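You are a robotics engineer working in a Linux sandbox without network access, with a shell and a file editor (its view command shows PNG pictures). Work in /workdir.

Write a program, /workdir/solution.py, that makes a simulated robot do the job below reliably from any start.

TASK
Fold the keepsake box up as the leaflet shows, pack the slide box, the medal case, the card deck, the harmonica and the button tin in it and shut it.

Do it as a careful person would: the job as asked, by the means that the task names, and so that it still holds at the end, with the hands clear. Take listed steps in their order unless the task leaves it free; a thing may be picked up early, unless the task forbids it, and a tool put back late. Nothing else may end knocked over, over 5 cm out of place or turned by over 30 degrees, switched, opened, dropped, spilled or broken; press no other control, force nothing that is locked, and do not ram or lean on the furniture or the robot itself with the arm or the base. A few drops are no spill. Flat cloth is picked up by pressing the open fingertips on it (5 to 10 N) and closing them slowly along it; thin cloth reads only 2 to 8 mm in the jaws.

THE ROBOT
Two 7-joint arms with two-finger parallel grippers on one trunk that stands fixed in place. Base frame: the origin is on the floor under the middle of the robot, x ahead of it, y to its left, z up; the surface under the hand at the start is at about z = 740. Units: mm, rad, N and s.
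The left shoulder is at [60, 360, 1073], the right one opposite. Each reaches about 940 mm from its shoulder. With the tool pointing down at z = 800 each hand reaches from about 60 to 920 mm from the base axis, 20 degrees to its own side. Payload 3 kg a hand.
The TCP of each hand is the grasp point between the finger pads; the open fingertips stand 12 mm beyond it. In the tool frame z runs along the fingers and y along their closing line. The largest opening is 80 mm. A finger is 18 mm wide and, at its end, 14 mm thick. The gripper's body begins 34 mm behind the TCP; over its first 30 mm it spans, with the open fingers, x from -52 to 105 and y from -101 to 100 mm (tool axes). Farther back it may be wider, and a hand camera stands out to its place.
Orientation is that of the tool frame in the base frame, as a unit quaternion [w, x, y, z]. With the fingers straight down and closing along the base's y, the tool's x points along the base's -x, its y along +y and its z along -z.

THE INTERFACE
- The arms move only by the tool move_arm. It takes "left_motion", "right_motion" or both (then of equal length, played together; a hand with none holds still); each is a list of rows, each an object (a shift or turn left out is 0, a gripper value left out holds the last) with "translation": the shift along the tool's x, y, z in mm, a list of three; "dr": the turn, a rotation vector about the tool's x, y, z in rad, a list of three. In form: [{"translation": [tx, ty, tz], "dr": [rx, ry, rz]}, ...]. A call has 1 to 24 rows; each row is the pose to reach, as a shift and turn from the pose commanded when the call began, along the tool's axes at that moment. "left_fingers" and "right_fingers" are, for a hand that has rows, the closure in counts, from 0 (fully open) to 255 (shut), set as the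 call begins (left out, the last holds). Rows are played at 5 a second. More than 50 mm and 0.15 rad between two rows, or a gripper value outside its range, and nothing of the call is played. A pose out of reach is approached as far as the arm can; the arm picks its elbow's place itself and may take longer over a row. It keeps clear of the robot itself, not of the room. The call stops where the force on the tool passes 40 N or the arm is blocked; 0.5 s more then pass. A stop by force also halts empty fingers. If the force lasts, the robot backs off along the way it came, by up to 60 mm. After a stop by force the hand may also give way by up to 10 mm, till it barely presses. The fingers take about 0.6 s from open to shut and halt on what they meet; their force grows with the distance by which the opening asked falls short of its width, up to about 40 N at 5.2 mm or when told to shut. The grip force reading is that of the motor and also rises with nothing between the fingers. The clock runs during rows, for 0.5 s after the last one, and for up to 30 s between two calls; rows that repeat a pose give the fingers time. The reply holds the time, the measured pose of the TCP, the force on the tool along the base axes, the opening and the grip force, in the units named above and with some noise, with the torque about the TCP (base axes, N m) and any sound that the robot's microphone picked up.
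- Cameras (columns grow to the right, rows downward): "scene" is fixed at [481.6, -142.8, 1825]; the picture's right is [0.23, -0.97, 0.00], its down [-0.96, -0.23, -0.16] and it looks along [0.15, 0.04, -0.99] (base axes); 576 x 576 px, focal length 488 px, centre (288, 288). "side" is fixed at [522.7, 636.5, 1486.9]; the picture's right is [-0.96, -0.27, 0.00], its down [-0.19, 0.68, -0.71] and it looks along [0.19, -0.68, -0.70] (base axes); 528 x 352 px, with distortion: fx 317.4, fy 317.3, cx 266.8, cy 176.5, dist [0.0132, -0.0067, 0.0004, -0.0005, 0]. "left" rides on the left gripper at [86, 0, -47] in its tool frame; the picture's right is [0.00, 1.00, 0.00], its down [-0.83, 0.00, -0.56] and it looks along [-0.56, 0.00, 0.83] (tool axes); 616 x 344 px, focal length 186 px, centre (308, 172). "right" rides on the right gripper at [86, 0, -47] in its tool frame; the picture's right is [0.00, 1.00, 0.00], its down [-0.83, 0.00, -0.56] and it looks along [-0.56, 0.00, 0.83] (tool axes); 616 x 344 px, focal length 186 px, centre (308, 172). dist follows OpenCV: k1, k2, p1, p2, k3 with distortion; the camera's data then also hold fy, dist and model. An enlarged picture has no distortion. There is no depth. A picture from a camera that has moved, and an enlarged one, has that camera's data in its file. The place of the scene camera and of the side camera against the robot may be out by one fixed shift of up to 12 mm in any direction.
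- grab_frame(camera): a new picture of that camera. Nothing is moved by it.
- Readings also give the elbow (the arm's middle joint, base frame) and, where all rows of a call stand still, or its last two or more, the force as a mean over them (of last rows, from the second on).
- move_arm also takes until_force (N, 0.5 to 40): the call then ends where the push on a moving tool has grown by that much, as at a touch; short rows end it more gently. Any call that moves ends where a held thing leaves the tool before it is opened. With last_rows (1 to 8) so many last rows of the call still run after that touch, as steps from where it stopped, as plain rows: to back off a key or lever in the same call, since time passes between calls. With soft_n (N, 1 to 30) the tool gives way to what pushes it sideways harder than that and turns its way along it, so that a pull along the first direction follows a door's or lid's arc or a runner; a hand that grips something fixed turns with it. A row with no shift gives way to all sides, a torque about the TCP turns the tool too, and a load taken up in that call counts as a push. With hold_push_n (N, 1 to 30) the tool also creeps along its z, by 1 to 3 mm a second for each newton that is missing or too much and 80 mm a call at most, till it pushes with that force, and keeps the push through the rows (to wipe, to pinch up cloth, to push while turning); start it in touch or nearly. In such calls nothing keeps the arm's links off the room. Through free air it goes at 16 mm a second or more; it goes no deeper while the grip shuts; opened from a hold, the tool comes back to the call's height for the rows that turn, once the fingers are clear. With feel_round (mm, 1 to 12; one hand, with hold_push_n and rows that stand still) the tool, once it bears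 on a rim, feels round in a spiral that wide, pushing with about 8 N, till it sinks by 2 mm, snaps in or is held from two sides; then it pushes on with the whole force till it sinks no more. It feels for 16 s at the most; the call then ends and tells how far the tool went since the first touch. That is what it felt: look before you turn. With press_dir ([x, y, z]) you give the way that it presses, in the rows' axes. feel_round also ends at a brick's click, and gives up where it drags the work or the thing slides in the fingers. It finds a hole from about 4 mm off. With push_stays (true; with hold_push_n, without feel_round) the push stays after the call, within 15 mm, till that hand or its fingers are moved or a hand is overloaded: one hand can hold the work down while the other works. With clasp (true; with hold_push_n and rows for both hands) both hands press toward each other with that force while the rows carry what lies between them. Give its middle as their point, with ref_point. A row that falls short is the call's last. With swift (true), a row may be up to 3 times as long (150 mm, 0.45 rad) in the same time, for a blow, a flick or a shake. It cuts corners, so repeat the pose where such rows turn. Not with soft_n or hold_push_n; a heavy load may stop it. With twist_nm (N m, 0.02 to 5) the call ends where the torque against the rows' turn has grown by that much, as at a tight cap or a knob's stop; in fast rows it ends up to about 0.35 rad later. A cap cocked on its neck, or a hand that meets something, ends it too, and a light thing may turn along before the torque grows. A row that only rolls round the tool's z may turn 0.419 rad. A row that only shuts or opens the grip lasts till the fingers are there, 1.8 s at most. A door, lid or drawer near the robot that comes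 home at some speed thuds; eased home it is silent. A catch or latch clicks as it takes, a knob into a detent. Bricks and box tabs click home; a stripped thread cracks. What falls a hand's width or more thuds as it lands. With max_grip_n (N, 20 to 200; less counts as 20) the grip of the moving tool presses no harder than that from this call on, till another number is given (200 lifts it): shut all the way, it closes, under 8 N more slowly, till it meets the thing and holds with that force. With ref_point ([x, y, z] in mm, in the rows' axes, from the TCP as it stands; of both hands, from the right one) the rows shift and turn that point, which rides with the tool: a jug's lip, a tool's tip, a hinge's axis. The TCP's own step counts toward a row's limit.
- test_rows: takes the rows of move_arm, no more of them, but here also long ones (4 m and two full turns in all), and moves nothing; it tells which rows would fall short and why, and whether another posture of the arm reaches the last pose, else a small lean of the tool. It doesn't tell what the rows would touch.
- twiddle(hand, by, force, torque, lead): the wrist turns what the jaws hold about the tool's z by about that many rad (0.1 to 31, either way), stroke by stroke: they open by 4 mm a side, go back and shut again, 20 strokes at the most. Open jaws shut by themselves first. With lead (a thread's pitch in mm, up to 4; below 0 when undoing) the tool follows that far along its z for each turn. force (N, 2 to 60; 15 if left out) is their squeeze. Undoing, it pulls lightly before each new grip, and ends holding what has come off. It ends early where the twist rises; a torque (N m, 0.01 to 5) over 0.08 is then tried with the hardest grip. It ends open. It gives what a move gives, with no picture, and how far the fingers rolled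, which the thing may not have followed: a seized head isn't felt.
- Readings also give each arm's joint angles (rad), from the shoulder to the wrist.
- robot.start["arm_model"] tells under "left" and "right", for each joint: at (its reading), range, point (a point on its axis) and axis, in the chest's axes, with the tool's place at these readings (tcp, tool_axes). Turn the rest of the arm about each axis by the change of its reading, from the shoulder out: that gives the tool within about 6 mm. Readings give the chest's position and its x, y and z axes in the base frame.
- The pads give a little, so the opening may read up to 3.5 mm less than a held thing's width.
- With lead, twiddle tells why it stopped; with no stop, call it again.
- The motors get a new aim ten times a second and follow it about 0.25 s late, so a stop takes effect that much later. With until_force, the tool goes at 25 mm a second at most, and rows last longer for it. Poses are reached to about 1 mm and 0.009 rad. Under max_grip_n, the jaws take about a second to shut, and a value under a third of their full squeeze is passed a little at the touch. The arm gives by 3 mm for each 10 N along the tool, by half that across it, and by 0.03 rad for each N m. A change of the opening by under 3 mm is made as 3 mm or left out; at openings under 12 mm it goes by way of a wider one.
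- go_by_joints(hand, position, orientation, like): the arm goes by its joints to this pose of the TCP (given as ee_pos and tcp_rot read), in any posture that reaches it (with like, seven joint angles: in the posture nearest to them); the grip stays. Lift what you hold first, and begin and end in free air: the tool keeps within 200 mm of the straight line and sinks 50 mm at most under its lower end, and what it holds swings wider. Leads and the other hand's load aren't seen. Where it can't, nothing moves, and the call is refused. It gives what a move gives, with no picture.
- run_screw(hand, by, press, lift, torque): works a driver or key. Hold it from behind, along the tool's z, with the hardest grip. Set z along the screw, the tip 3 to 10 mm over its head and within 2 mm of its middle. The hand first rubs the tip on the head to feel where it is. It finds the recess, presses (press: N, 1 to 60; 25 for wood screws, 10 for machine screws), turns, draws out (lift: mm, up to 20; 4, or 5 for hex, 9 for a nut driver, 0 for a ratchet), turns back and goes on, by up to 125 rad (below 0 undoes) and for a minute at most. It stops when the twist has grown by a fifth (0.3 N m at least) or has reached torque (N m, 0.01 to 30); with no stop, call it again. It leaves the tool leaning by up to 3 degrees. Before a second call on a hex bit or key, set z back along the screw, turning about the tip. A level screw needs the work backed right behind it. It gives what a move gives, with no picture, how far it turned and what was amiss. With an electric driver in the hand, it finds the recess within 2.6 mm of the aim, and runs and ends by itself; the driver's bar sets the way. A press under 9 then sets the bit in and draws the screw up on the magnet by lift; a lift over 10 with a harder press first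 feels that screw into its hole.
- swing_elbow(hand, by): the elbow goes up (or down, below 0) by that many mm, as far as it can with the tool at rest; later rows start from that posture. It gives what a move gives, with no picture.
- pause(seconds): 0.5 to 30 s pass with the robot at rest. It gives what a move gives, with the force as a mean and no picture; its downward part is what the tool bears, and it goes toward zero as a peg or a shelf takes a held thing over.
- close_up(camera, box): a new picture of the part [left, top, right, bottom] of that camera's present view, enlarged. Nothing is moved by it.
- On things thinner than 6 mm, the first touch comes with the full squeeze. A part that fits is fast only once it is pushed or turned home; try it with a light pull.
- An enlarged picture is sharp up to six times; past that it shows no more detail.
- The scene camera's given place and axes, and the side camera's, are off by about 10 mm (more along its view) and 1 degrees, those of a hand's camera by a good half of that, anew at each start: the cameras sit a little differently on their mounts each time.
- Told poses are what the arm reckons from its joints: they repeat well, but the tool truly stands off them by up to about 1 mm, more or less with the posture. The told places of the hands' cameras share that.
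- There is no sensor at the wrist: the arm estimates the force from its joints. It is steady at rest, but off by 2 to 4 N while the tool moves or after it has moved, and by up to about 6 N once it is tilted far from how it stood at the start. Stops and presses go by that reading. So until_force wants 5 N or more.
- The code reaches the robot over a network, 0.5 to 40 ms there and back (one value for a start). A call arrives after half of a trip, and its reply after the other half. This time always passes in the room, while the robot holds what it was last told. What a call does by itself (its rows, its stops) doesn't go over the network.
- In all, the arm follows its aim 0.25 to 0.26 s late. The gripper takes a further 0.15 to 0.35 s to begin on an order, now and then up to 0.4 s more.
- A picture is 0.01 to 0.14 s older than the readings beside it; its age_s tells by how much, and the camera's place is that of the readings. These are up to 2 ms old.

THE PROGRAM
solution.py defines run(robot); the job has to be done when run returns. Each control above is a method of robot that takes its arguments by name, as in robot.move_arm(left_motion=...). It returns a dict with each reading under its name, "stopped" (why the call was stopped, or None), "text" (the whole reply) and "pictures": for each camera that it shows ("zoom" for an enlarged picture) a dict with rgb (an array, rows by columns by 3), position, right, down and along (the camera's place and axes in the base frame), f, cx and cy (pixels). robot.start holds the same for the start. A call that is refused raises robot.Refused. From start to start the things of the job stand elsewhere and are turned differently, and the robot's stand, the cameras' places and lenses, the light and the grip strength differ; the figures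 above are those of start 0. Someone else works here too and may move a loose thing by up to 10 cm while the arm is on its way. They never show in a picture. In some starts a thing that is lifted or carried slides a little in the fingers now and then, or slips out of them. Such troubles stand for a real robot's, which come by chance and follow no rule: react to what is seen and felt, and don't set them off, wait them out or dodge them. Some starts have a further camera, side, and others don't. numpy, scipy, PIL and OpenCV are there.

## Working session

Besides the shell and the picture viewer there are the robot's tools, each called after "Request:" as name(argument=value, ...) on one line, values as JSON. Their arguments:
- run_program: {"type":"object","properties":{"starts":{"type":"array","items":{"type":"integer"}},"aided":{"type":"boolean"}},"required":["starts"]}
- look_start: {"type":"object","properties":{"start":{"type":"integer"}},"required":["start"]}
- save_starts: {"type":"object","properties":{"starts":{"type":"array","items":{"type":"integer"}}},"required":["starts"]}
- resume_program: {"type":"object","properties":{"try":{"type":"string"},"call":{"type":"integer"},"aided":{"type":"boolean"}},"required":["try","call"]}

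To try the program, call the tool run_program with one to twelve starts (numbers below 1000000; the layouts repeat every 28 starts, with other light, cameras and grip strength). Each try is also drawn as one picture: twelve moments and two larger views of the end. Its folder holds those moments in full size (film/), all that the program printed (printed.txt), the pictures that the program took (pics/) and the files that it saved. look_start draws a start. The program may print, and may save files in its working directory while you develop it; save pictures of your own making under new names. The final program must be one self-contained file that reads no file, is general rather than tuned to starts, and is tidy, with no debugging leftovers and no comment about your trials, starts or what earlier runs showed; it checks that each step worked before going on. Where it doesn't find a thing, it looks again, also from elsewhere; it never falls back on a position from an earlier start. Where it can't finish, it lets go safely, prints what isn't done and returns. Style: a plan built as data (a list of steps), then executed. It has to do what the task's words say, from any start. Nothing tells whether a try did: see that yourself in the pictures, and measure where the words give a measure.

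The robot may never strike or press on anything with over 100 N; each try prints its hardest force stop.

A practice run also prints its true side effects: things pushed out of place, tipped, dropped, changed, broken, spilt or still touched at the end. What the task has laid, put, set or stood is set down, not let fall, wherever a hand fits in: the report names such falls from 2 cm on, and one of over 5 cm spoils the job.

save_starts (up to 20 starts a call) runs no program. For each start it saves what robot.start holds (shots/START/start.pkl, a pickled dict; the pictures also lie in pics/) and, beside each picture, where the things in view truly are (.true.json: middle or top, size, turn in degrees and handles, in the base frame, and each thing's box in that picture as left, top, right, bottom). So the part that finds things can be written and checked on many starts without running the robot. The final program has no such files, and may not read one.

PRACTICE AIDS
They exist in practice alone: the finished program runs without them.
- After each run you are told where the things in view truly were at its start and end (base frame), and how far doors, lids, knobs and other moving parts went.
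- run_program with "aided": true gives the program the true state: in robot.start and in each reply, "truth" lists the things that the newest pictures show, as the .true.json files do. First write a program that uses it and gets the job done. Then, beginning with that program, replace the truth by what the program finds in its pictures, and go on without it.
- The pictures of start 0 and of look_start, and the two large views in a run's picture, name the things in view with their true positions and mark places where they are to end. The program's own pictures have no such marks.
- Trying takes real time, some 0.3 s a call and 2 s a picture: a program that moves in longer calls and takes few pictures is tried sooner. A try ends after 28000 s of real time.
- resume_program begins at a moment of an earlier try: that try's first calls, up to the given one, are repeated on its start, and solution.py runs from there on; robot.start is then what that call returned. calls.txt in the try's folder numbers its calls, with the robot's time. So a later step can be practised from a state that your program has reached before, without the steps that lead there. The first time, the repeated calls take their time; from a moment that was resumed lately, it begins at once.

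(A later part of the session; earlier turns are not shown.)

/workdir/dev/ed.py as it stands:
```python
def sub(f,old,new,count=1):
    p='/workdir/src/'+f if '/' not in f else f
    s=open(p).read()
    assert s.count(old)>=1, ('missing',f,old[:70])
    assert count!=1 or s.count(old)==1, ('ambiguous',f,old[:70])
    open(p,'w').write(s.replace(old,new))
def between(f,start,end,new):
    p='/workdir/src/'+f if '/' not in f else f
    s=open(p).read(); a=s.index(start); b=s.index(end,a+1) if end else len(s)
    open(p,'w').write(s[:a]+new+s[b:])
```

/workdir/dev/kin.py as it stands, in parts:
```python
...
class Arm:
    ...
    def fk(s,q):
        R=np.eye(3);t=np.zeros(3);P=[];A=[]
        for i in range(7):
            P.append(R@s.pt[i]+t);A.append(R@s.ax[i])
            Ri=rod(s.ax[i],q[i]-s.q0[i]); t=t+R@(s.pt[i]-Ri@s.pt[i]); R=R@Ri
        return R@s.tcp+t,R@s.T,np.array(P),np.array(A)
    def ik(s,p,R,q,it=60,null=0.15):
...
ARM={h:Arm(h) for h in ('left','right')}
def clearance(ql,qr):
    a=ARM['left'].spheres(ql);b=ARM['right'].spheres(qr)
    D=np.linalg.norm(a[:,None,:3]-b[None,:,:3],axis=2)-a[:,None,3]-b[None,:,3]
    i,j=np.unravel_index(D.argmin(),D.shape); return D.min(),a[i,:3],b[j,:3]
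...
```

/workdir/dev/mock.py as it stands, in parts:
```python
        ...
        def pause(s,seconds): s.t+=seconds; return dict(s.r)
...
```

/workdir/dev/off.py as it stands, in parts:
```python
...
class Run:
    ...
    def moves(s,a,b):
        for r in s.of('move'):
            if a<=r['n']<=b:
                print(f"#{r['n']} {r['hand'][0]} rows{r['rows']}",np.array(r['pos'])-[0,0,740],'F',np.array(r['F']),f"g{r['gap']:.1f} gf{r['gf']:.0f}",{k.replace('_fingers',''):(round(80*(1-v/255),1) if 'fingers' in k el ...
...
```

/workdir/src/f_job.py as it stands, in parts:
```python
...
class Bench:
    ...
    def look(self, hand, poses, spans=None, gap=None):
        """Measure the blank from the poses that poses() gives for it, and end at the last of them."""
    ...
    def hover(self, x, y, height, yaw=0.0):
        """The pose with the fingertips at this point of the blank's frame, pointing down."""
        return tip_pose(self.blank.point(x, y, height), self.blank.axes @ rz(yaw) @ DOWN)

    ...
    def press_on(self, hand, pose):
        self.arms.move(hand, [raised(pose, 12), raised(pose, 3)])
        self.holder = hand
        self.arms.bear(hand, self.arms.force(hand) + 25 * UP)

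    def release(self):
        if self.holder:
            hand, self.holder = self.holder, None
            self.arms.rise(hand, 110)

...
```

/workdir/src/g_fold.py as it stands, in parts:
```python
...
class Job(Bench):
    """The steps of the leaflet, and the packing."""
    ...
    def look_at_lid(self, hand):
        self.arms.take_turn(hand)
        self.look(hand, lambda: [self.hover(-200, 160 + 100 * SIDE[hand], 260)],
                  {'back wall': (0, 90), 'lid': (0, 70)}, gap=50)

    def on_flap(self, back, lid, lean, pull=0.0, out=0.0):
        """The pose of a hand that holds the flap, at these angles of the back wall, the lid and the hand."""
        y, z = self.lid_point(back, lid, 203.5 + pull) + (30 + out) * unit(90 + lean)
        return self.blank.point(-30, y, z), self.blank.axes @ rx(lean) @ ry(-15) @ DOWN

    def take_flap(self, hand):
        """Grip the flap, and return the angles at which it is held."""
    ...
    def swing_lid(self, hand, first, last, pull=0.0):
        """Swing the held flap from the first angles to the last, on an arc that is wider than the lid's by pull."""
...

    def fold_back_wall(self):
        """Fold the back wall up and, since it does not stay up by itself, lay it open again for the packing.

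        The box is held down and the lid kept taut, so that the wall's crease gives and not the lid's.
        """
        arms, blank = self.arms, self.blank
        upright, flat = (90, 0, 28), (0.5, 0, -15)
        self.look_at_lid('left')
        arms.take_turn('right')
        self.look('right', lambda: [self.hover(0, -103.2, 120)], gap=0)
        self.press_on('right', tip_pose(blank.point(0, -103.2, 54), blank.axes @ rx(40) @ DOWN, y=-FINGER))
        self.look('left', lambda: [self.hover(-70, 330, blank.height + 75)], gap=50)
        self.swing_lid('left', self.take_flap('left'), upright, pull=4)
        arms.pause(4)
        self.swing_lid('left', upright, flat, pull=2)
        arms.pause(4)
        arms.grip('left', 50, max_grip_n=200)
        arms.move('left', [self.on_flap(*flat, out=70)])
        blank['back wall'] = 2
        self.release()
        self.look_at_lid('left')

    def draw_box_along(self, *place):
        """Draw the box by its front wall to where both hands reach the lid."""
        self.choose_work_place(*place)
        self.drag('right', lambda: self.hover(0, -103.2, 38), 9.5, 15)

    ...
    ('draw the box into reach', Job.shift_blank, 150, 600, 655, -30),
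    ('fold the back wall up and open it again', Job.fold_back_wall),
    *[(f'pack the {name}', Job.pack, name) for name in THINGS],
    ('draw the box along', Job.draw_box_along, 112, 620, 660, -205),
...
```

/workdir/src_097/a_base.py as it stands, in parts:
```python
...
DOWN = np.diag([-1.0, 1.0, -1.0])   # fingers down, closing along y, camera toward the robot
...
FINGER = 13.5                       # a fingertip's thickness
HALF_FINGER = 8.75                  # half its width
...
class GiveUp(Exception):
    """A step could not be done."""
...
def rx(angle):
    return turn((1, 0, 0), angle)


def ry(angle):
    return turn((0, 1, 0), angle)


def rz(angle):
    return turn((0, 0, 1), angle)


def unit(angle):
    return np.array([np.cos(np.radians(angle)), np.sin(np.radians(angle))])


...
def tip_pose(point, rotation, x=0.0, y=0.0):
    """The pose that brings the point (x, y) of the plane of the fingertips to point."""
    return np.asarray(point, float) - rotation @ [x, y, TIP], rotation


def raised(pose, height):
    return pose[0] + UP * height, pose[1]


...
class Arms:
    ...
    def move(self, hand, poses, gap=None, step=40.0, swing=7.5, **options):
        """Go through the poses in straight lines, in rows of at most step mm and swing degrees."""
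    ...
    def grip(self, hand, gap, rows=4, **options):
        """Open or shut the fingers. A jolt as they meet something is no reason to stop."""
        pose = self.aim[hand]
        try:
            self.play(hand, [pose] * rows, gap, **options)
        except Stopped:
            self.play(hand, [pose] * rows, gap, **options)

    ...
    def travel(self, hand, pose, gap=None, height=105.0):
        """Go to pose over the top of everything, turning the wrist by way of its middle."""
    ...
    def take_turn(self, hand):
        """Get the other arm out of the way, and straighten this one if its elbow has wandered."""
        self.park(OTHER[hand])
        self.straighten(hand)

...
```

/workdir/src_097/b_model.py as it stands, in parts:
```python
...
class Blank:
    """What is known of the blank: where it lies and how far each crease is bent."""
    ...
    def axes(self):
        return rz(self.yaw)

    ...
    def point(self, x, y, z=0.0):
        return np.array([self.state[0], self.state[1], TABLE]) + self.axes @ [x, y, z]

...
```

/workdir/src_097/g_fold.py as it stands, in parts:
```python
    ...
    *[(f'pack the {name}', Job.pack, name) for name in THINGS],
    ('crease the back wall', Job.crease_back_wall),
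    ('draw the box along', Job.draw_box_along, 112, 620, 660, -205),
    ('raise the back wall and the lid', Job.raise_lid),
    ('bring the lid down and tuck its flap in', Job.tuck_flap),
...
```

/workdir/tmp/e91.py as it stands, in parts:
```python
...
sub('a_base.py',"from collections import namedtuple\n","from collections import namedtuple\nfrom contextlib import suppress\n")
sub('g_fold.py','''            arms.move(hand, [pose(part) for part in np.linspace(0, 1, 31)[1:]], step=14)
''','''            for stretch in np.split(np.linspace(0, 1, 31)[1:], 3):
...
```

```bash
cd /workdir; cut -c1-230 runs/098_start3/log.txt | grep -vE "sight|is_centred|take|lower" | head -70; cd dev; python3 -c "
from off import *
R=Run('098_start3'); R.moves(1085,1150)" | cut -c1-200
```

```text
#1085 1426s STEP 19 fold the back wall up and open it again (real 0)
#1090 1432s   measure ok [0.98, 0.62] 0.2s at 652 -31 -0.6 err 1.4 -1.3 -0.6 | FW=90/nan WT=90/nan IW=90/nan BW=-1/-0 LID=1/0 FL=54/56 NS=91/92 nfe=85/90 nbe=87/85 NW=93/95 FS=91/nan ffe=84/nan fbe=86/86 FWg=97/96
#1094 1437s   measure ok [0.82, 0.84, 0.81] 0.2s at 650 -32 -0.7 err -0.9 -1.6 -0.7 | FW=90/90 WT=90/91 IW=90/89 BW=-1/nan LID=1/nan FL=54/nan NS=91/92 nfe=87/90 nbe=87/85 NW=93/nan FS=91/90 ffe=86/90 fbe=85/86 FWg=97/nan
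#1104 1448s   measure ok [0.84, 0.84, 0.84] 0.1s at 653 -32 -0.2 err 2.2 -1.8 -0.2 | FW=90/89 WT=90/91 IW=90/89 FL=53/56 NS=91/92 nfe=87/90 nbe=87/nan NW=93/95 FS=91/90 ffe=86/90 fbe=85/nan FWg=96/nan
#1135 1500s   measure ok [1.0] 0.1s at 651 -31 -0.9 err 0.5 -0.8 0.1 | FW=89/nan WT=90/nan IW=90/nan LID=4/4 FL=51/49 NS=89/91 nfe=87/90 nbe=87/86 NW=94/95 FS=91/nan ffe=86/nan fbe=85/87 FWg=97/96
#1135 1500s STEP 20 pack the slide box (real 166)
#1149 1522s   measure ok [0.97] 0.1s at 651 -31 -0.7 err 1.3 -1.4 0.3 | FW=90/90 WT=91/91 IW=90/89 LID=4/nan FL=51/nan NS=90/91 nfe=87/90 nbe=87/86 NW=94/nan FS=92/90 ffe=86/90 fbe=86/87 FWg=97/nan
#1157 1531s STEP 21 pack the medal case (real 211)
#1171 1553s   measure ok [0.98] 0.0s at 650 -31 -1.0 err 0.4 -0.8 0.0 | FW=89/90 WT=91/91 IW=90/89 LID=4/nan FL=51/nan NS=92/91 nfe=87/nan nbe=87/86 NW=94/nan FS=91/90 ffe=86/90 fbe=87/87 FWg=97/nan
#1175 1559s   STOP move_arm stopped in row 13 (left hand): the force on the tool changed by as much as was asked; the comma | T 650 -30 -1 FW=90 WT=91 IW=89 NS=91 nbe=86 FS=90 ffe=90 fbe=87
#1179 1562s STEP 22 pack the card deck (real 257)
#1195 1583s   measure ok [0.97] 0.1s at 651 -31 -0.8 err 0.8 -1.1 0.2 | FW=90/90 WT=91/91 IW=90/89 LID=4/nan FL=51/nan NS=88/91 nfe=87/90 nbe=87/86 NW=94/nan FS=94/90 ffe=86/90 fbe=86/87 FWg=97/nan
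#1199 1588s   STOP move_arm stopped in row 13 (right hand): the force on the tool changed by as much as was asked; the comm | T 650 -30 -1 FW=90 WT=91 IW=89 NS=91 nfe=90 nbe=86 FS=90 ffe=90
#1203 1592s STEP 23 pack the harmonica (real 292)
#1217 1608s   measure ok [0.96] 0.1s at 651 -32 -0.9 err 0.8 -1.6 0.1 | FW=90/90 WT=92/91 IW=90/89 LID=4/nan FL=50/nan NS=89/91 nfe=87/90 nbe=87/86 NW=94/nan FS=93/90 ffe=86/nan fbe=86/87 FWg=97/nan
#1221 1613s   STOP move_arm stopped in row 13 (right hand): the force on the tool changed by as much as was asked; the comm | T 650 -30 -1 FW=90 WT=91 IW=89 NS=91 nfe=90 nbe=86 FS=90 fbe=87
#1225 1617s STEP 24 pack the button tin (real 321)
#1228 1620s  > slide right button tin [798.5, -246.0]
#1236 1631s  < slide T 650 -30 -1 FW=90 WT=91 IW=89 NS=91 nfe=90 NW=95 FS=90 ffe=90 fbe=87
#1251 1648s   measure ok [0.97] 0.1s at 652 -31 -0.8 err 1.8 -1.4 0.2 | FW=90/90 WT=92/91 IW=90/89 LID=5/nan FL=50/nan NS=90/91 nfe=87/90 nbe=87/83 NW=94/nan FS=93/90 ffe=86/nan fbe=85/87 FWg=98/nan
#1259 1657s STEP 25 draw the box along (real 364)
#1259 1657s  > drag right 9.5 15
#1262 1662s   measure ok [0.84, 0.78, 0.8] 0.2s at 651 -32 -0.9 err 0.6 -1.6 0.1 | FW=91/90 WT=92/91 IW=90/89 LID=5/nan FL=50/nan NS=90/91 nfe=87/90 nbe=87/83 NW=94/nan FS=93/90 ffe=87/90 fbe=85/87 FWg=98/nan
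#1271 1676s   measure ok [0.89] 0.1s at 620 -208 -0.1 err 0.6 -1.7 -0.1 | FW=92/89 WT=92/90 IW=90/89 LID=5/nan FL=50/nan NS=90/91 nfe=87/90 nbe=87/83 NW=94/nan FS=92/90 ffe=87/90 fbe=85/87 FWg=98/nan
#1271 1676s  < drag T 619 -206 0 FW=89 WT=90 IW=89 NS=91 nfe=90 nbe=83 FS=90 ffe=90 fbe=87
#1271 1676s STEP 26 raise the back wall and the lid (real 389)
#1274 1679s   measure ok [0.99, 0.64] 0.2s at 620 -209 0.2 err 0.7 -2.5 0.2 | FW=92/89 WT=92/90 IW=90/89 BW=1/0 LID=3/nan FL=50/nan NS=89/91 nfe=87/90 nbe=87/83 NW=94/95 FS=93/nan ffe=87/nan fbe=84/87 FWg=98/nan
#1287 1700s   elbow right [188.9, -465.9, 1353.8] -> [167.0, -396.0, 1379.0]
#1287 1700s   extra {'right hand out of reach, approached as far as the arm can': 'row 1'}
#1295 1715s   measure ok [0.92] 0.0s at 619 -221 0.9 err 0.4 -1.5 -0.1 | FW=89/nan WT=92/90 IW=90/nan BW=86/75 LID=8/21 FL=46/42 NS=89/90 nfe=86/nan nbe=87/89 NW=94/95 FS=92/nan ffe=87/nan fbe=84/89 FWg=98/96
#1295 1715s STEP 27 bring the lid down and tuck its flap in (real 470)
#1315 1745s   measure ok [0.98, 0.91] 0.1s at 620 -224 0.4 err 0.6 -0.2 0.4 | FW=89/nan WT=92/nan IW=90/nan BW=86/87 LID=87/86 FL=87/91 NS=88/nan nfe=85/90 nbe=87/89 NW=94/94 FS=92/90 ffe=85/nan fbe=84/89 FWg=97/96
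#1315 1745s STEP 28 press the lid shut (real 523)
#1325 1762s   measure ok [0.99, 1.0] 0.1s at 619 -225 0.4 err 0.3 -0.6 0.4 | FW=89/89 WT=92/90 IW=90/89 BW=86/nan LID=93/93 FL=87/87 NS=88/90 nfe=85/90 nbe=87/nan NW=94/94 FS=93/nan ffe=85/90 fbe=84/nan FWg=97/nan
#1326 1765s DONE T 619 -224 0 FW=89 WT=90 IW=89 LID=93 FL=87 NS=90 nfe=90 nbe=89 NW=94
#1086 r rows1 [550.5 -30.2 129.3] F [-0.5  3.9 -0.7] g35.9 gf0 {} T 651 -30 0 FW=90 WT=91 IW=89 NS=92 nfe=90 nbe=85 FS=90 ffe=90 
#1087 r rows0 [ 349.7 -409.6  230.1] F [-1.9  2.4  0.7] g35.9 gf0 {'joints': 1} T 651 -30 0 WT=91 FL=56 nfe=90 NW=95 
#1088 l rows6 [453.5 230.6 270.9] F [-0.2  1.3 -2.4] g50.0 gf0 {'left': 49.9} T 651 -30 0 FL=56 NS=92 nfe=90 nbe=85 NW=95 fbe=86 FWg=96 
#1091 l rows0 [350.4 410.2 230.1] F [-0.9 -1.1 -2.9] g50.0 gf0 {'joints': 1} T 651 -30 0 WT=91 FL=56 nfe=90 NW=95 
#1092 r rows11 [ 652.4 -135.   130.8] F [-1.6  0.   0.5] g0.0 gf25 {'right': 0.0} T 651 -30 0 FW=90 WT=91 IW=89 NS=92 nfe=90 nbe=85 FS=90 ffe=90 fbe=86 
#1095 r rows7 [ 649.  -133.4   75.4] F [-1.8  3.8  0.7] g0.0 gf26 {} T 651 -30 0 FW=90 WT=91 IW=89 NS=92 nfe=90 nbe=85 FS=90 ffe=90 fbe=86 
#1096 r rows3 [ 648.3 -133.4   72. ] F [-0.5  2.   0.8] g0.0 gf25 {} T 651 -30 0 FW=90 WT=91 IW=89 NS=92 nfe=90 nbe=85 FS=90 ffe=90 fbe=86 
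#1097 r rows3 [ 648.2 -133.3   71.1] F [-0.2  4.   6.9] g0.0 gf25 {} T 651 -30 0 FW=89 WT=91 IW=89 NS=92 nfe=90 nbe=85 FS=90 ffe=90 fbe=86 
#1098 r rows3 [ 648.2 -133.2   70.5] F [-1.7  4.  13.4] g0.0 gf25 {} T 651 -30 0 FW=89 WT=91 IW=89 NS=92 nfe=90 nbe=85 FS=90 ffe=90 fbe=86 
#1099 r rows3 [ 648.1 -133.4   70.1] F [-0.5  4.3 19.9] g0.0 gf25 {} T 651 -30 0 FW=89 WT=91 IW=89 NS=92 nfe=90 nbe=85 FS=90 ffe=90 fbe=86 
#1100 r rows2 [ 648.1 -133.4   70.2] F [-1.2  4.2 22.5] g0.0 gf25 {} T 651 -30 0 FW=89 WT=91 IW=89 NS=92 nfe=90 nbe=85 FS=90 ffe=90 fbe=86 
#1101 r rows1 [ 648.1 -133.4   70. ] F [-2.   4.1 24.8] g0.0 gf25 {} T 651 -30 0 FW=89 WT=91 IW=89 NS=92 nfe=90 nbe=85 FS=90 ffe=90 fbe=86 
#1102 l rows7 [583.2 298.6 140. ] F [-1.1  0.8 -0.8] g50.0 gf0 {'left': 49.9} T 651 -30 0 FW=89 WT=91 IW=89 FL=56 NS=92 nfe=90 NW=95 FS=90 ffe=90 
#1105 l rows6 [624.9 340.8  29.2] F [-0.6 -0.3 -1.8] g50.0 gf0 {} T 651 -30 0 tilt1 FW=89 WT=91 IW=89 FL=56 NS=92 nfe=90 NW=95 ffe=90 
#1106 l rows6 [624.5 341.2  29.3] F [-1.5  2.4 -2.6] g2.9 gf20 {'max_grip_n': 20, 'left': 0.0} T 651 -30 0 FW=89 WT=91 IW=89 FL=68 NS=92 nfe=90 NW=95 ffe=90 
#1107 l rows4 [624.5 337.5  69.6] F [ 0.2 -1.7 -3.4] g2.9 gf20 {} T 651 -30 0 tilt2 FW=90 WT=91 IW=89 LID=3 FL=64 NS=92 nfe=90 NW=95 ffe=90 
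#1108 l rows3 [624.9 327.6 109.1] F [ 0.  -2.2 -4.6] g2.9 gf20 {} T 651 -30 0 tilt3 FW=90 WT=91 IW=89 LID=6 FL=61 NS=92 nfe=90 NW=95 ffe=90 
#1109 l rows3 [625.1 310.4 147.8] F [ 0.   1.6 -3.4] g2.9 gf20 {} T 651 -30 -1 tilt3 FW=90 WT=91 IW=89 LID=12 FL=56 NS=91 nfe=90 NW=95 ffe=90 
#1110 l rows6 [624.9 286.7 181.8] F [-0.5  3.  -1.7] g2.9 gf20 {} T 651 -30 -1 tilt3 FW=90 WT=91 IW=89 LID=19 FL=50 NS=91 nfe=90 NW=95 ffe=90 
#1111 l rows6 [624.7 257.4 213.8] F [-2.4  3.4 -1.3] g2.9 gf20 {} T 651 -30 -1 tilt3 FW=90 WT=91 IW=89 LID=25 FL=45 NS=91 nfe=90 NW=95 ffe=90 
#1112 l rows6 [624.8 223.1 239.4] F [-1.   1.8 -1.7] g2.9 gf20 {} T 652 -30 -1 tilt3 FW=90 WT=91 IW=89 LID=31 FL=40 NS=91 nfe=90 NW=95 ffe=90 
#1113 l rows6 [624.7 185.2 261. ] F [-1.3  1.8 -2.4] g2.9 gf20 {} T 652 -30 -1 tilt3 FW=90 WT=91 IW=89 LID=35 FL=35 NS=91 nfe=90 NW=95 ffe=90 
#1114 l rows6 [624.2 146.1 275.1] F [-2.7  1.1 -3.1] g2.9 gf20 {} T 652 -30 -1 tilt3 FW=90 WT=91 IW=89 LID=36 FL=30 NS=91 nfe=90 NW=95 ffe=90 
#1115 l rows6 [624.2 103.2 283.9] F [-2.   2.5 -3.1] g2.9 gf20 {} T 652 -30 -1 tilt3 FW=90 WT=91 IW=89 LID=36 FL=25 NS=91 nfe=90 NW=95 ffe=90 
#1116 l rows6 [623.7  61.1 286. ] F [ 0.   2.1 -4.2] g2.9 gf20 {} T 652 -30 -1 tilt3 FW=90 WT=91 IW=89 LID=36 FL=21 NS=91 nfe=90 NW=95 ffe=90 
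#1118 l rows6 [624.1 102.8 282.5] F [-1.8  1.6 -1.3] g2.9 gf20 {} T 652 -30 -1 tilt2 FW=90 WT=91 IW=89 LID=30 FL=27 NS=91 nfe=90 NW=95 ffe=90 
#1119 l rows3 [624.7 143.1 274.4] F [ 0.5  0.4 -2.5] g2.9 gf20 {} T 652 -30 -1 tilt2 FW=90 WT=91 IW=89 LID=27 FL=32 NS=91 nfe=90 NW=95 ffe=90 
#1120 l rows3 [624.8 182.4 259.2] F [ 0.4  0.6 -3.3] g2.9 gf20 {} T 652 -30 -1 tilt2 FW=90 WT=91 IW=89 LID=24 FL=37 NS=91 nfe=90 NW=95 ffe=90 
#1121 l rows3 [624.9 218.7 238.5] F [-1.6  0.5 -3. ] g2.9 gf19 {} T 652 -30 -1 tilt1 FW=89 WT=91 IW=89 LID=21 FL=43 NS=91 nfe=90 NW=95 ffe=90 
#1122 l rows3 [625.  251.6 212.8] F [ 1.2 -0.4 -3.3] g2.9 gf20 {} T 652 -30 -1 tilt1 FW=89 WT=91 IW=89 LID=18 FL=48 NS=91 nfe=90 NW=95 ffe=90 
#1123 l rows3 [625.1 279.8 182.7] F [-0.2 -1.1 -3. ] g2.9 gf20 {} T 652 -30 -1 tilt1 FW=89 WT=91 IW=89 LID=15 FL=53 NS=91 nfe=90 NW=95 ffe=90 
#1124 l rows3 [625.1 302.7 148.6] F [-1.6 -1.3 -3. ] g2.9 gf20 {} T 651 -30 -1 FW=89 WT=91 IW=89 LID=12 FL=58 NS=91 nfe=90 NW=95 ffe=90 
#1125 l rows3 [625.3 320.5 112.1] F [-2.4 -1.3 -2. ] g2.9 gf20 {} T 651 -30 -1 FW=89 WT=91 IW=89 LID=9 FL=63 NS=91 nfe=90 NW=95 ffe=90 
#1126 l rows3 [625.1 332.3  73.1] F [-1.1  0.5 -1. ] g2.9 gf20 {} T 651 -30 -1 FW=89 WT=91 IW=89 LID=9 FL=68 NS=91 nfe=90 NW=95 ffe=90 
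#1127 l rows3 [625.2 338.4  32.5] F [-0.3  1.2 -1.6] g2.9 gf20 {} T 651 -30 -1 FW=89 WT=91 IW=89 LID=1 FL=74 NS=91 nfe=90 NW=95 ffe=90 
#1129 l rows4 [624.6 338.7  31.7] F [-0.7  1.4 -2.7] g50.2 gf0 {'max_grip_n': 200, 'left': 49.9} T 651 -30 -1 FW=89 WT=91 IW=89 LID=4 FL=49 NS=91 nfe=90 NW=95 ffe=90 
#1130 l rows2 [626.2 354.6  99.8] F [-1.2  1.6 -2.6] g50.2 gf0 {} T 651 -30 -1 FW=89 WT=91 IW=89 FL=49 NS=91 nfe=90 NW=95 FS=90 ffe=90 
#1131 r rows3 [ 645.6 -133.4  168.3] F [-0.7  2.9  0. ] g0.0 gf26 {} T 650 -30 -1 FW=90 WT=91 IW=89 LID=4 FL=49 nfe=90 NW=95 ffe=90 FWg=96 
#1132 r rows0 [ 350.4 -410.   229.9] F [-0.5  1.8  1.7] g0.0 gf25 {'joints': 1} T 650 -30 -1 LID=4 FL=49 NS=91 nbe=86 NW=95 fbe=87 FWg=96 
#1133 l rows7 [456.2 228.7 272.4] F [-1.6  0.3 -3. ] g50.2 gf0 {'left': 49.9} T 650 -30 -1 LID=4 FL=49 NS=91 nfe=90 nbe=86 NW=95 fbe=87 FWg=96 
#1136 l rows9 [557.2 502.5 111.5] F [-0.8 -0.4 -2.6] g72.1 gf0 {'left': 72.2} T 650 -30 -1 WT=91 LID=4 FL=49 nfe=90 nbe=86 NW=95 FWg=96 
#1139 l rows3 [556.1 503.2  43. ] F [-0.8  0.5 -2.9] g72.1 gf0 {} T 650 -30 -1 WT=91 LID=4 FL=49 nfe=90 nbe=86 NW=95 FWg=96 
#1140 l rows5 [556.2 503.9  20.8] F [-0.6  0.  -3.4] g72.1 gf0 {'until_force': 9} T 650 -30 -1 WT=91 LID=4 FL=49 nfe=90 nbe=86 NW=95 FWg=96 
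#1141 l rows6 [556.4 503.5  21. ] F [-0.4  0.1 -2.2] g53.6 gf18 {'max_grip_n': 20, 'left': 0.0} T 650 -30 -1 WT=91 LID=4 FL=49 nfe=90 nbe=86 NW=95 FWg=96 
#1142 l rows2 [557.1 502.4  35.8] F [-1.3 -0.5 -2.5] g53.6 gf18 {} T 650 -30 -1 WT=91 LID=4 FL=49 nfe=90 nbe=86 NW=95 FWg=96 
#1143 l rows2 [556.1 503.   79.7] F [-0.5  0.2 -3.4] g53.6 gf17 {} T 650 -30 -1 WT=91 LID=4 FL=49 nfe=90 nbe=86 NW=95 FWg=96 
#1144 l rows14 [652.2 -30.1  85.3] F [-0.7  0.7 -4.4] g53.6 gf18 {} T 650 -30 -1 FW=90 WT=91 IW=89 NS=91 nfe=90 nbe=86 FS=90 ffe=90 fbe=87 
#1147 l rows13 [687.7 -71.3  83.5] F [-1.1 -1.6 -3.8] g53.6 gf18 {} T 650 -30 -1 FW=90 WT=91 IW=89 NS=91 nfe=90 nbe=86 FS=90 ffe=90 fbe=87 
```

View /workdir/runs/098_start3/film.png

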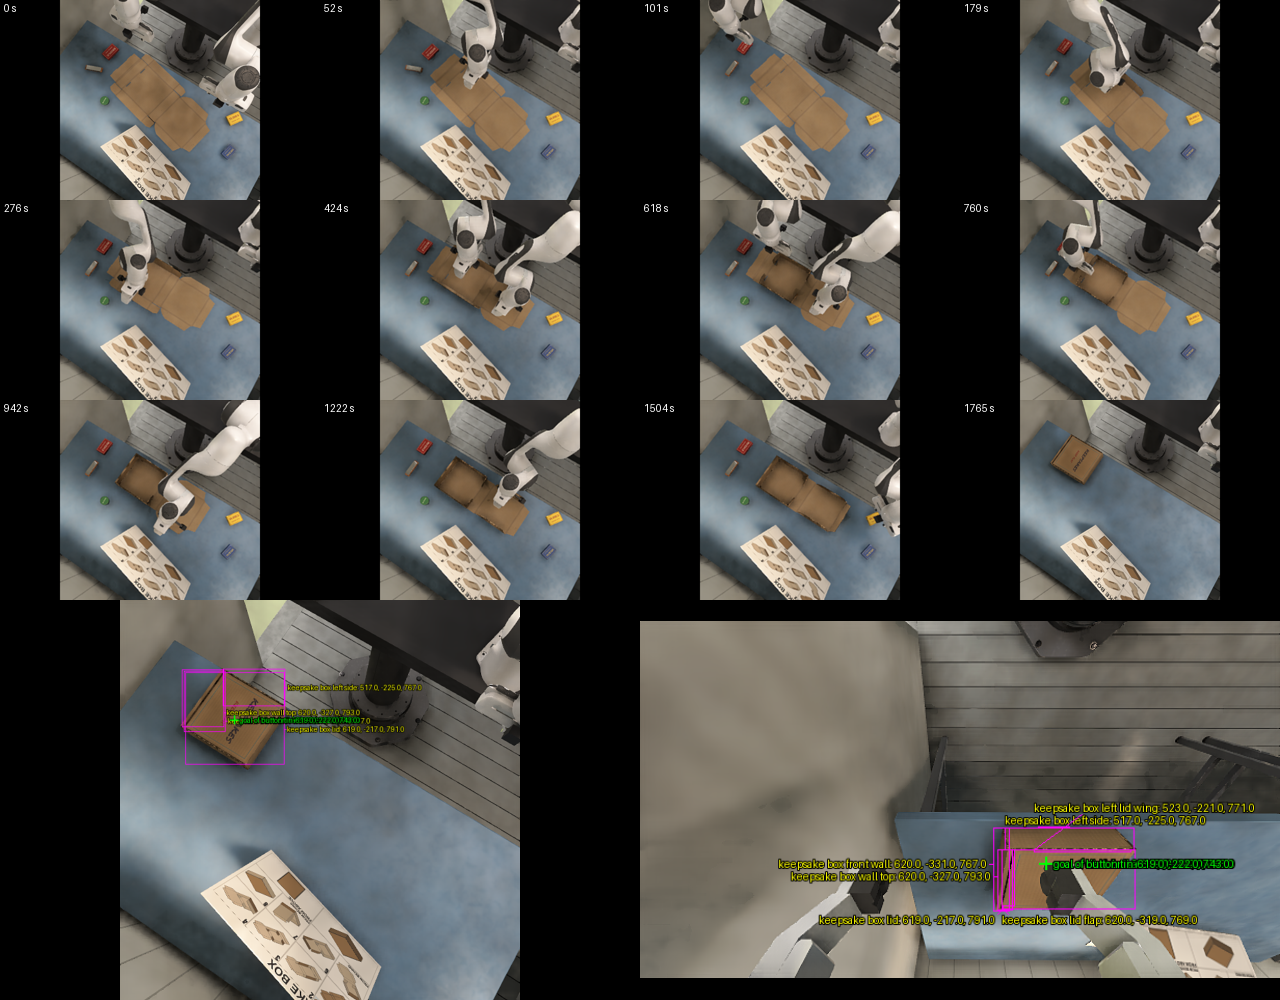

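```bash
cd /workdir; cat > tmp/t.py <<'E'
import sys,pickle; sys.path.insert(0,'/workdir/dev')
from swingclr import *
def records(d):
    out=[]
    with open(d+'/rec.pkl','rb') as f:
        while True:
            try: out.append(pickle.load(f))
            except EOFError: return out
R=records('/workdir/runs/098_start3')
m=[r for r in R if r['kind']=='move' and r['n']==1116][0]
ql0,qr0=np.array(m['q']['left']),np.array(m['q']['right'])
print('real',kin.clearance(ql0,qr0),kin.ARM['left'].fk(ql0)[2][3],kin.ARM['right'].fk(qr0)[2][3])
qv=np.array([r for r in R if r['kind']=='move' and r['n']==1092][0]['q']['right'])
for cx in (600,655):
  b=Blank(); b.state[:3]=cx,-30,0
  for hx,hy,lean,tw,hry,gx,gry in [(101.6,-40,35,0,0,60,-15),(101.6,-50,37,0,0,60,-15),(101.6,-45,45,-90,0,60,-15),(101.6,-45,48,-90,0,60,-15),(101.6,-45,45,-90,0,60,0),(101.6,-45,45,-90,0,30,-15),(-101.6,-45,45,-90,0,-60,-15),(-101.6,-45,45,-90,0,-60,0),(-101.6,-45,45,-90,-15,-60,0),(101.6,-45,45,-90,-15,60,-15)]:
    Rr=ry(hry)@rx(lean)@rz(tw)@DOWN
    pose=tip_pose(b.point(hx,hy,54),Rr,y=-FINGER*(tw==0),x=-HALF_FINGER*(tw!=0))
    q=qv; p0,r0=kin.ARM['right'].fk(q)[:2]; spin=Rotation.from_matrix(r0.T@Rr).as_rotvec()
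    for u in np.linspace(0,1,15): q,e,mm=kin.ARM['right'].ik(p0+(pose[0]-p0)*u,r0@Rotation.from_rotvec(spin*u).as_matrix(),q,null=0)
    out=[]
    for back,ll in ((90,28),(90,20),(85,20)):
        y,z=np.array([106.5,1.5])+(51.1+207.5)*unit(back)+30*unit(90+ll)
        ql,e2,_=kin.ARM['left'].ik(b.point(gx,y,z),b.axes@rx(ll)@ry(gry)@DOWN,ql0,null=0)
        out.append(round(kin.clearance(ql,q)[0]))
    print(cx,hx,hy,lean,tw,hry,gx,gry,out,'err',round(e,1),round(e2,1),'margin',np.degrees(mm).round(),'elbow',kin.ARM['right'].fk(q)[2][3].round())
E
python3 tmp/t.py
```

```text
real (np.float64(67.96480395927387), array([ 604.16,  -38.78, 1054.21]), array([ 595.8 , -189.67, 1030.52])) [ 213.19  253.41 1341.05] [ 326.   -391.96 1259.81]
600 101.6 -40 35 0 0 60 -15 [2, 16, 36] err 0.0 0.0 margin [160.  50. 136.  77. 139.  64. 126.] elbow [ 349. -342. 1224.]
600 101.6 -50 37 0 0 60 -15 [15, 28, 49] err 0.0 0.0 margin [157.  50. 134.  76. 137.  64. 130.] elbow [ 349. -353. 1224.]
600 101.6 -45 45 -90 0 60 -15 [32, 44, 65] err 0.0 0.0 margin [161.  52. 147.  79. 110.  73.  58.] elbow [ 344. -321. 1229.]
600 101.6 -45 48 -90 0 60 -15 [43, 56, 77] err 0.0 0.0 margin [163.  51. 146.  79. 108.  74.  61.] elbow [ 347. -328. 1226.]
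600 101.6 -45 45 -90 0 60 0 [29, 43, 64] err 0.0 0.0 margin [161.  52. 147.  79. 110.  73.  58.] elbow [ 344. -321. 1229.]
600 101.6 -45 45 -90 0 30 -15 [40, 52, 72] err 0.0 0.0 margin [161.  52. 147.  79. 110.  73.  58.] elbow [ 344. -321. 1229.]
600 -101.6 -45 45 -90 0 -60 -15 [24, 37, 58] err 0.0 0.0 margin [163.  72. 136.  41.  81.  62.  84.] elbow [ 270. -326. 1321.]
600 -101.6 -45 45 -90 0 -60 0 [28, 40, 61] err 0.0 0.0 margin [163.  72. 136.  41.  81.  62.  84.] elbow [ 270. -326. 1321.]
600 -101.6 -45 45 -90 -15 -60 0 [45, 58, 79] err 0.0 0.0 margin [153.  69. 124.  41.  56.  53. 120.] elbow [ 280. -349. 1315.]
600 101.6 -45 45 -90 -15 60 -15 [25, 38, 59] err 0.0 0.0 margin [160.  52. 137.  72. 101.  57.  80.] elbow [ 343. -340. 1235.]
655 101.6 -40 35 0 0 60 -15 [7, 21, 41] err 0.0 0.0 margin [163.  42. 139.  75. 143.  72. 123.] elbow [ 366. -330. 1184.]
655 101.6 -50 37 0 0 60 -15 [20, 34, 54] err 0.0 0.0 margin [161.  42. 137.  76. 141.  72. 126.] elbow [ 366. -340. 1185.]
655 101.6 -45 45 -90 0 60 -15 [35, 48, 69] err 0.0 0.0 margin [159.  44. 150.  74. 116.  79.  52.] elbow [ 363. -315. 1187.]
655 101.6 -45 48 -90 0 60 -15 [46, 59, 80] err 0.0 0.0 margin [161.  43. 148.  74. 114.  80.  54.] elbow [ 365. -322. 1184.]
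655 101.6 -45 45 -90 0 60 0 [35, 48, 69] err 0.0 0.0 margin [159.  44. 150.  74. 116.  79.  52.] elbow [ 363. -315. 1187.]
655 101.6 -45 45 -90 0 30 -15 [40, 53, 73] err 0.0 0.0 margin [159.  44. 150.  74. 116.  79.  52.] elbow [ 363. -315. 1187.]
655 -101.6 -45 45 -90 0 -60 -15 [27, 39, 60] err 0.0 0.0 margin [163.  67. 139.  50.  90.  64.  77.] elbow [ 291. -328. 1302.]
655 -101.6 -45 45 -90 0 -60 0 [33, 45, 65] err 0.0 0.0 margin [163.  67. 139.  50.  90.  64.  77.] elbow [ 291. -328. 1302.]
655 -101.6 -45 45 -90 -15 -60 0 [43, 55, 75] err 0.0 0.0 margin [153.  64. 125.  48.  69.  51. 109.] elbow [ 300. -355. 1295.]
655 101.6 -45 45 -90 -15 60 -15 [29, 43, 63] err 0.0 0.0 margin [164.  46. 141.  83. 109.  62.  71.] elbow [ 358. -329. 1202.]
```

```bash
cd /workdir; python3 - <<'E'
import sys; sys.path.insert(0,'dev')
from ed import *
between('g_fold.py',"    def fold_back_wall(self):","    def draw_box_along",'''    def swing_back_wall(self, hold, top, end):
        """Swing the flap to the angles top and then to end, with the right hand on the box at the pose hold()."""
        arms = self.arms
        arms.take_turn('right')
        self.look('right', lambda: [self.hover(0, -80, 130)], gap=0)
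        arms.travel('right', raised(hold(), 70))
        self.press_on('right', hold())
        self.look('left', lambda: [self.hover(-70, 330, self.blank.height + 75)], gap=50)
        self.swing_lid('left', self.take_flap('left'), top, pull=4)
        arms.pause(4)
        self.swing_lid('left', top, end, pull=2)
        arms.pause(3)
        arms.grip('left', 50, max_grip_n=200)
        arms.move('left', [self.on_flap(*end, out=70)])
        self.blank['back wall'] = end[0]
        self.release()

    def crease_back_wall(self):
        """Bend the back wall with the base held down and the lid taut, so that the lid's own crease stays stiff."""
        for _ in range(3):
            self.look_at_lid('left')
            if self.blank['back wall'] > 10:
                return
            self.swing_back_wall(lambda: self.hover(0, -5, 3, -45), (62, 0, 3), (25, 0, -10))
        raise GiveUp('the back wall does not take a crease')

    def fold_back_wall(self):
        """Fold the back wall upright and, since it does not stay so by itself, lay it open again for the packing."""
        def hold():
            return tip_pose(self.blank.point(0, -103.2, 54), self.blank.axes @ rx(40) @ DOWN, y=-FINGER)

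        self.look_at_lid('left')
        for _ in range(3):
            self.swing_back_wall(hold, (90, 0, 28), (0.5, 0, -15))
            self.look_at_lid('left')
            if self.blank['back wall'] + self.blank['lid'] < 14:
                return
        raise GiveUp('the lid does not stay open')

''')
sub('g_fold.py',"    ('fold the back wall up and open it again', Job.fold_back_wall),\n","    ('crease the back wall', Job.crease_back_wall),\n    ('fold the back wall up and open it again', Job.fold_back_wall),\n")
E
python3 dev/mock.py 1:545 2:450 3:500 | grep -E "edge|back wall|pack|GIVE"; python3 dev/mk.py resume=097_start3:19 "from=crease the back wall"
```

```text
1 edge 545.0 time 1320
2 edge 450.0 time 1297
   ('fold the back wall up and open it again', 'near') -60 [570.0, 62.0, 1027.0]
3 edge 500.0 time 1311
resume 097_start3 call 1085 pack the medal case
```

Request:
resume_program(try="097_start3", call=1085, aided=true)

```text
start 3: the program ran to its end; ended at 1853 s after 310 calls; force stops 0; side effects: none; picture: runs/099_start3/film.png
truly, at the start (base frame, mm): keepsake box middle [671.0, 14.0, 741.0], turned -13.0 degrees; slide box middle [556.0, 502.0, 750.0], turned 146.0 degrees; keepsake box inside top [671.0, 16.0, 743.0], turned -13.0 degrees; medal case middle [727.0, 562.0, 750.0], turned -13.0 degrees; card deck middle [598.0, -293.0, 749.0], turned -10.0 degrees; harmonica middle [734.0, -314.0, 749.0], turned 112.0 degrees; button tin middle [853.0, -152.0, 750.0], turned -177.0 degrees; keepsake box left front ear middle [518.0, -87.0, 741.0], turned to -0.0 degrees (shut 90.0, open 0.0); keepsake box inner wall middle [629.0, -171.0, 741.0], turned to 0.0 degrees (shut 90.0, open 0.0); keepsake box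 wall top middle [635.0, -143.0, 741.0], turned to -0.0 degrees (shut 90.0, open 0.0); keepsake box front wall middle [642.0, -115.0, 741.0], turned to -0.0 degrees (shut 90.0, open 0.0); keepsake box left lid wing middle [615.0, 296.0, 741.0], turned to 0.0 degrees (shut 90.0, open 0.0); keepsake box left side middle [547.0, 42.0, 741.0], turned to 0.0 degrees (shut 90.0, open 0.0); keepsake box lid middle [728.0, 267.0, 741.0], turned to 0.0 degrees (shut 90.0, open 0.0); keepsake box left back ear middle [576.0, 171.0, 741.0], turned to 0.0 degrees (shut 90.0, open 0.0); keepsake box lid flap middle [755.0, 387.0, 741.0], turned to 0.0 degrees (shut 90.0, open 0.0)
truly, at the end (base frame, mm): keepsake box middle [619.0, -217.0, 741.0], turned -1.0 degrees; slide box middle [659.0, -255.0, 753.0], turned 89.0 degrees; medal case middle [664.0, -171.0, 753.0], turned -91.0 degrees; card deck middle [582.0, -251.0, 752.0], turned -1.0 degrees; harmonica middle [589.0, -147.0, 752.0], turned 179.0 degrees; button tin middle [581.0, -194.0, 753.0], turned -98.0 degrees; keepsake box left side middle [518.0, -216.0, 767.0], turned to 89.6 degrees (shut 90.0, open 0.0); keepsake box left lid wing middle [524.0, -212.0, 771.0], turned to 94.3 degrees (shut 90.0, open 0.0); keepsake box wall top middle [618.0, -320.0, 792.0], turned to 93.7 degrees (shut 90.0, open 0.0); keepsake box front wall middle [618.0, -324.0, 767.0], turned to 89.5 degrees (shut 90.0, open 0.0); keepsake box inner wall middle [618.0, -317.0, 767.0], turned to 85.5 degrees (shut 90.0, open 0.0); keepsake box lid flap middle [618.0, -312.0, 769.0], turned to 86.7 degrees (shut 90.0, open 0.0); keepsake box lid middle [619.0, -210.0, 791.0], turned to 93.0 degrees (shut 90.0, open 0.0); keepsake box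 right front ear middle [690.0, -321.0, 767.0], turned to 89.6 degrees (shut 90.0, open 0.0); keepsake box left back ear middle [548.0, -112.0, 767.0], turned to 89.4 degrees (shut 90.0, open 0.0)
truly, parts that move: keepsake box left front ear turns from 90 (shut) to 0 (open) degrees: -0 at the start, -0 to 89.6 on the way, 89.6 at the end; keepsake box inner wall turns from 90 (shut) to 0 (open) degrees: 0 at the start, 0 to 88.6 on the way, 85.5 at the end; keepsake box wall top turns from 90 (shut) to 0 (open) degrees: -0 at the start, -0 to 94.9 on the way, 93.7 at the end; keepsake box front wall turns from 90 (shut) to 0 (open) degrees: -0 at the start, -0 to 89.7 on the way, 89.5 at the end; keepsake box left lid wing turns from 90 (shut) to 0 (open) degrees: 0 at the start, 0 to 94.9 on the way, 94.3 at the end; keepsake box left side turns from 90 (shut) to 0 (open) degrees: 0 at the start, 0 to 91.5 on the way, 89.6 at the end; keepsake box lid turns from 90 (shut) to 0 (open) degrees: 0 at the start, -2.2 to 93 on the way, 93 at the end; keepsake box left back ear turns from 90 (shut) to 0 (open) degrees: 0 at the start, 0 to 90 on the way, 89.4 at the end
DONE call 1395 t 1853 real 680
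```

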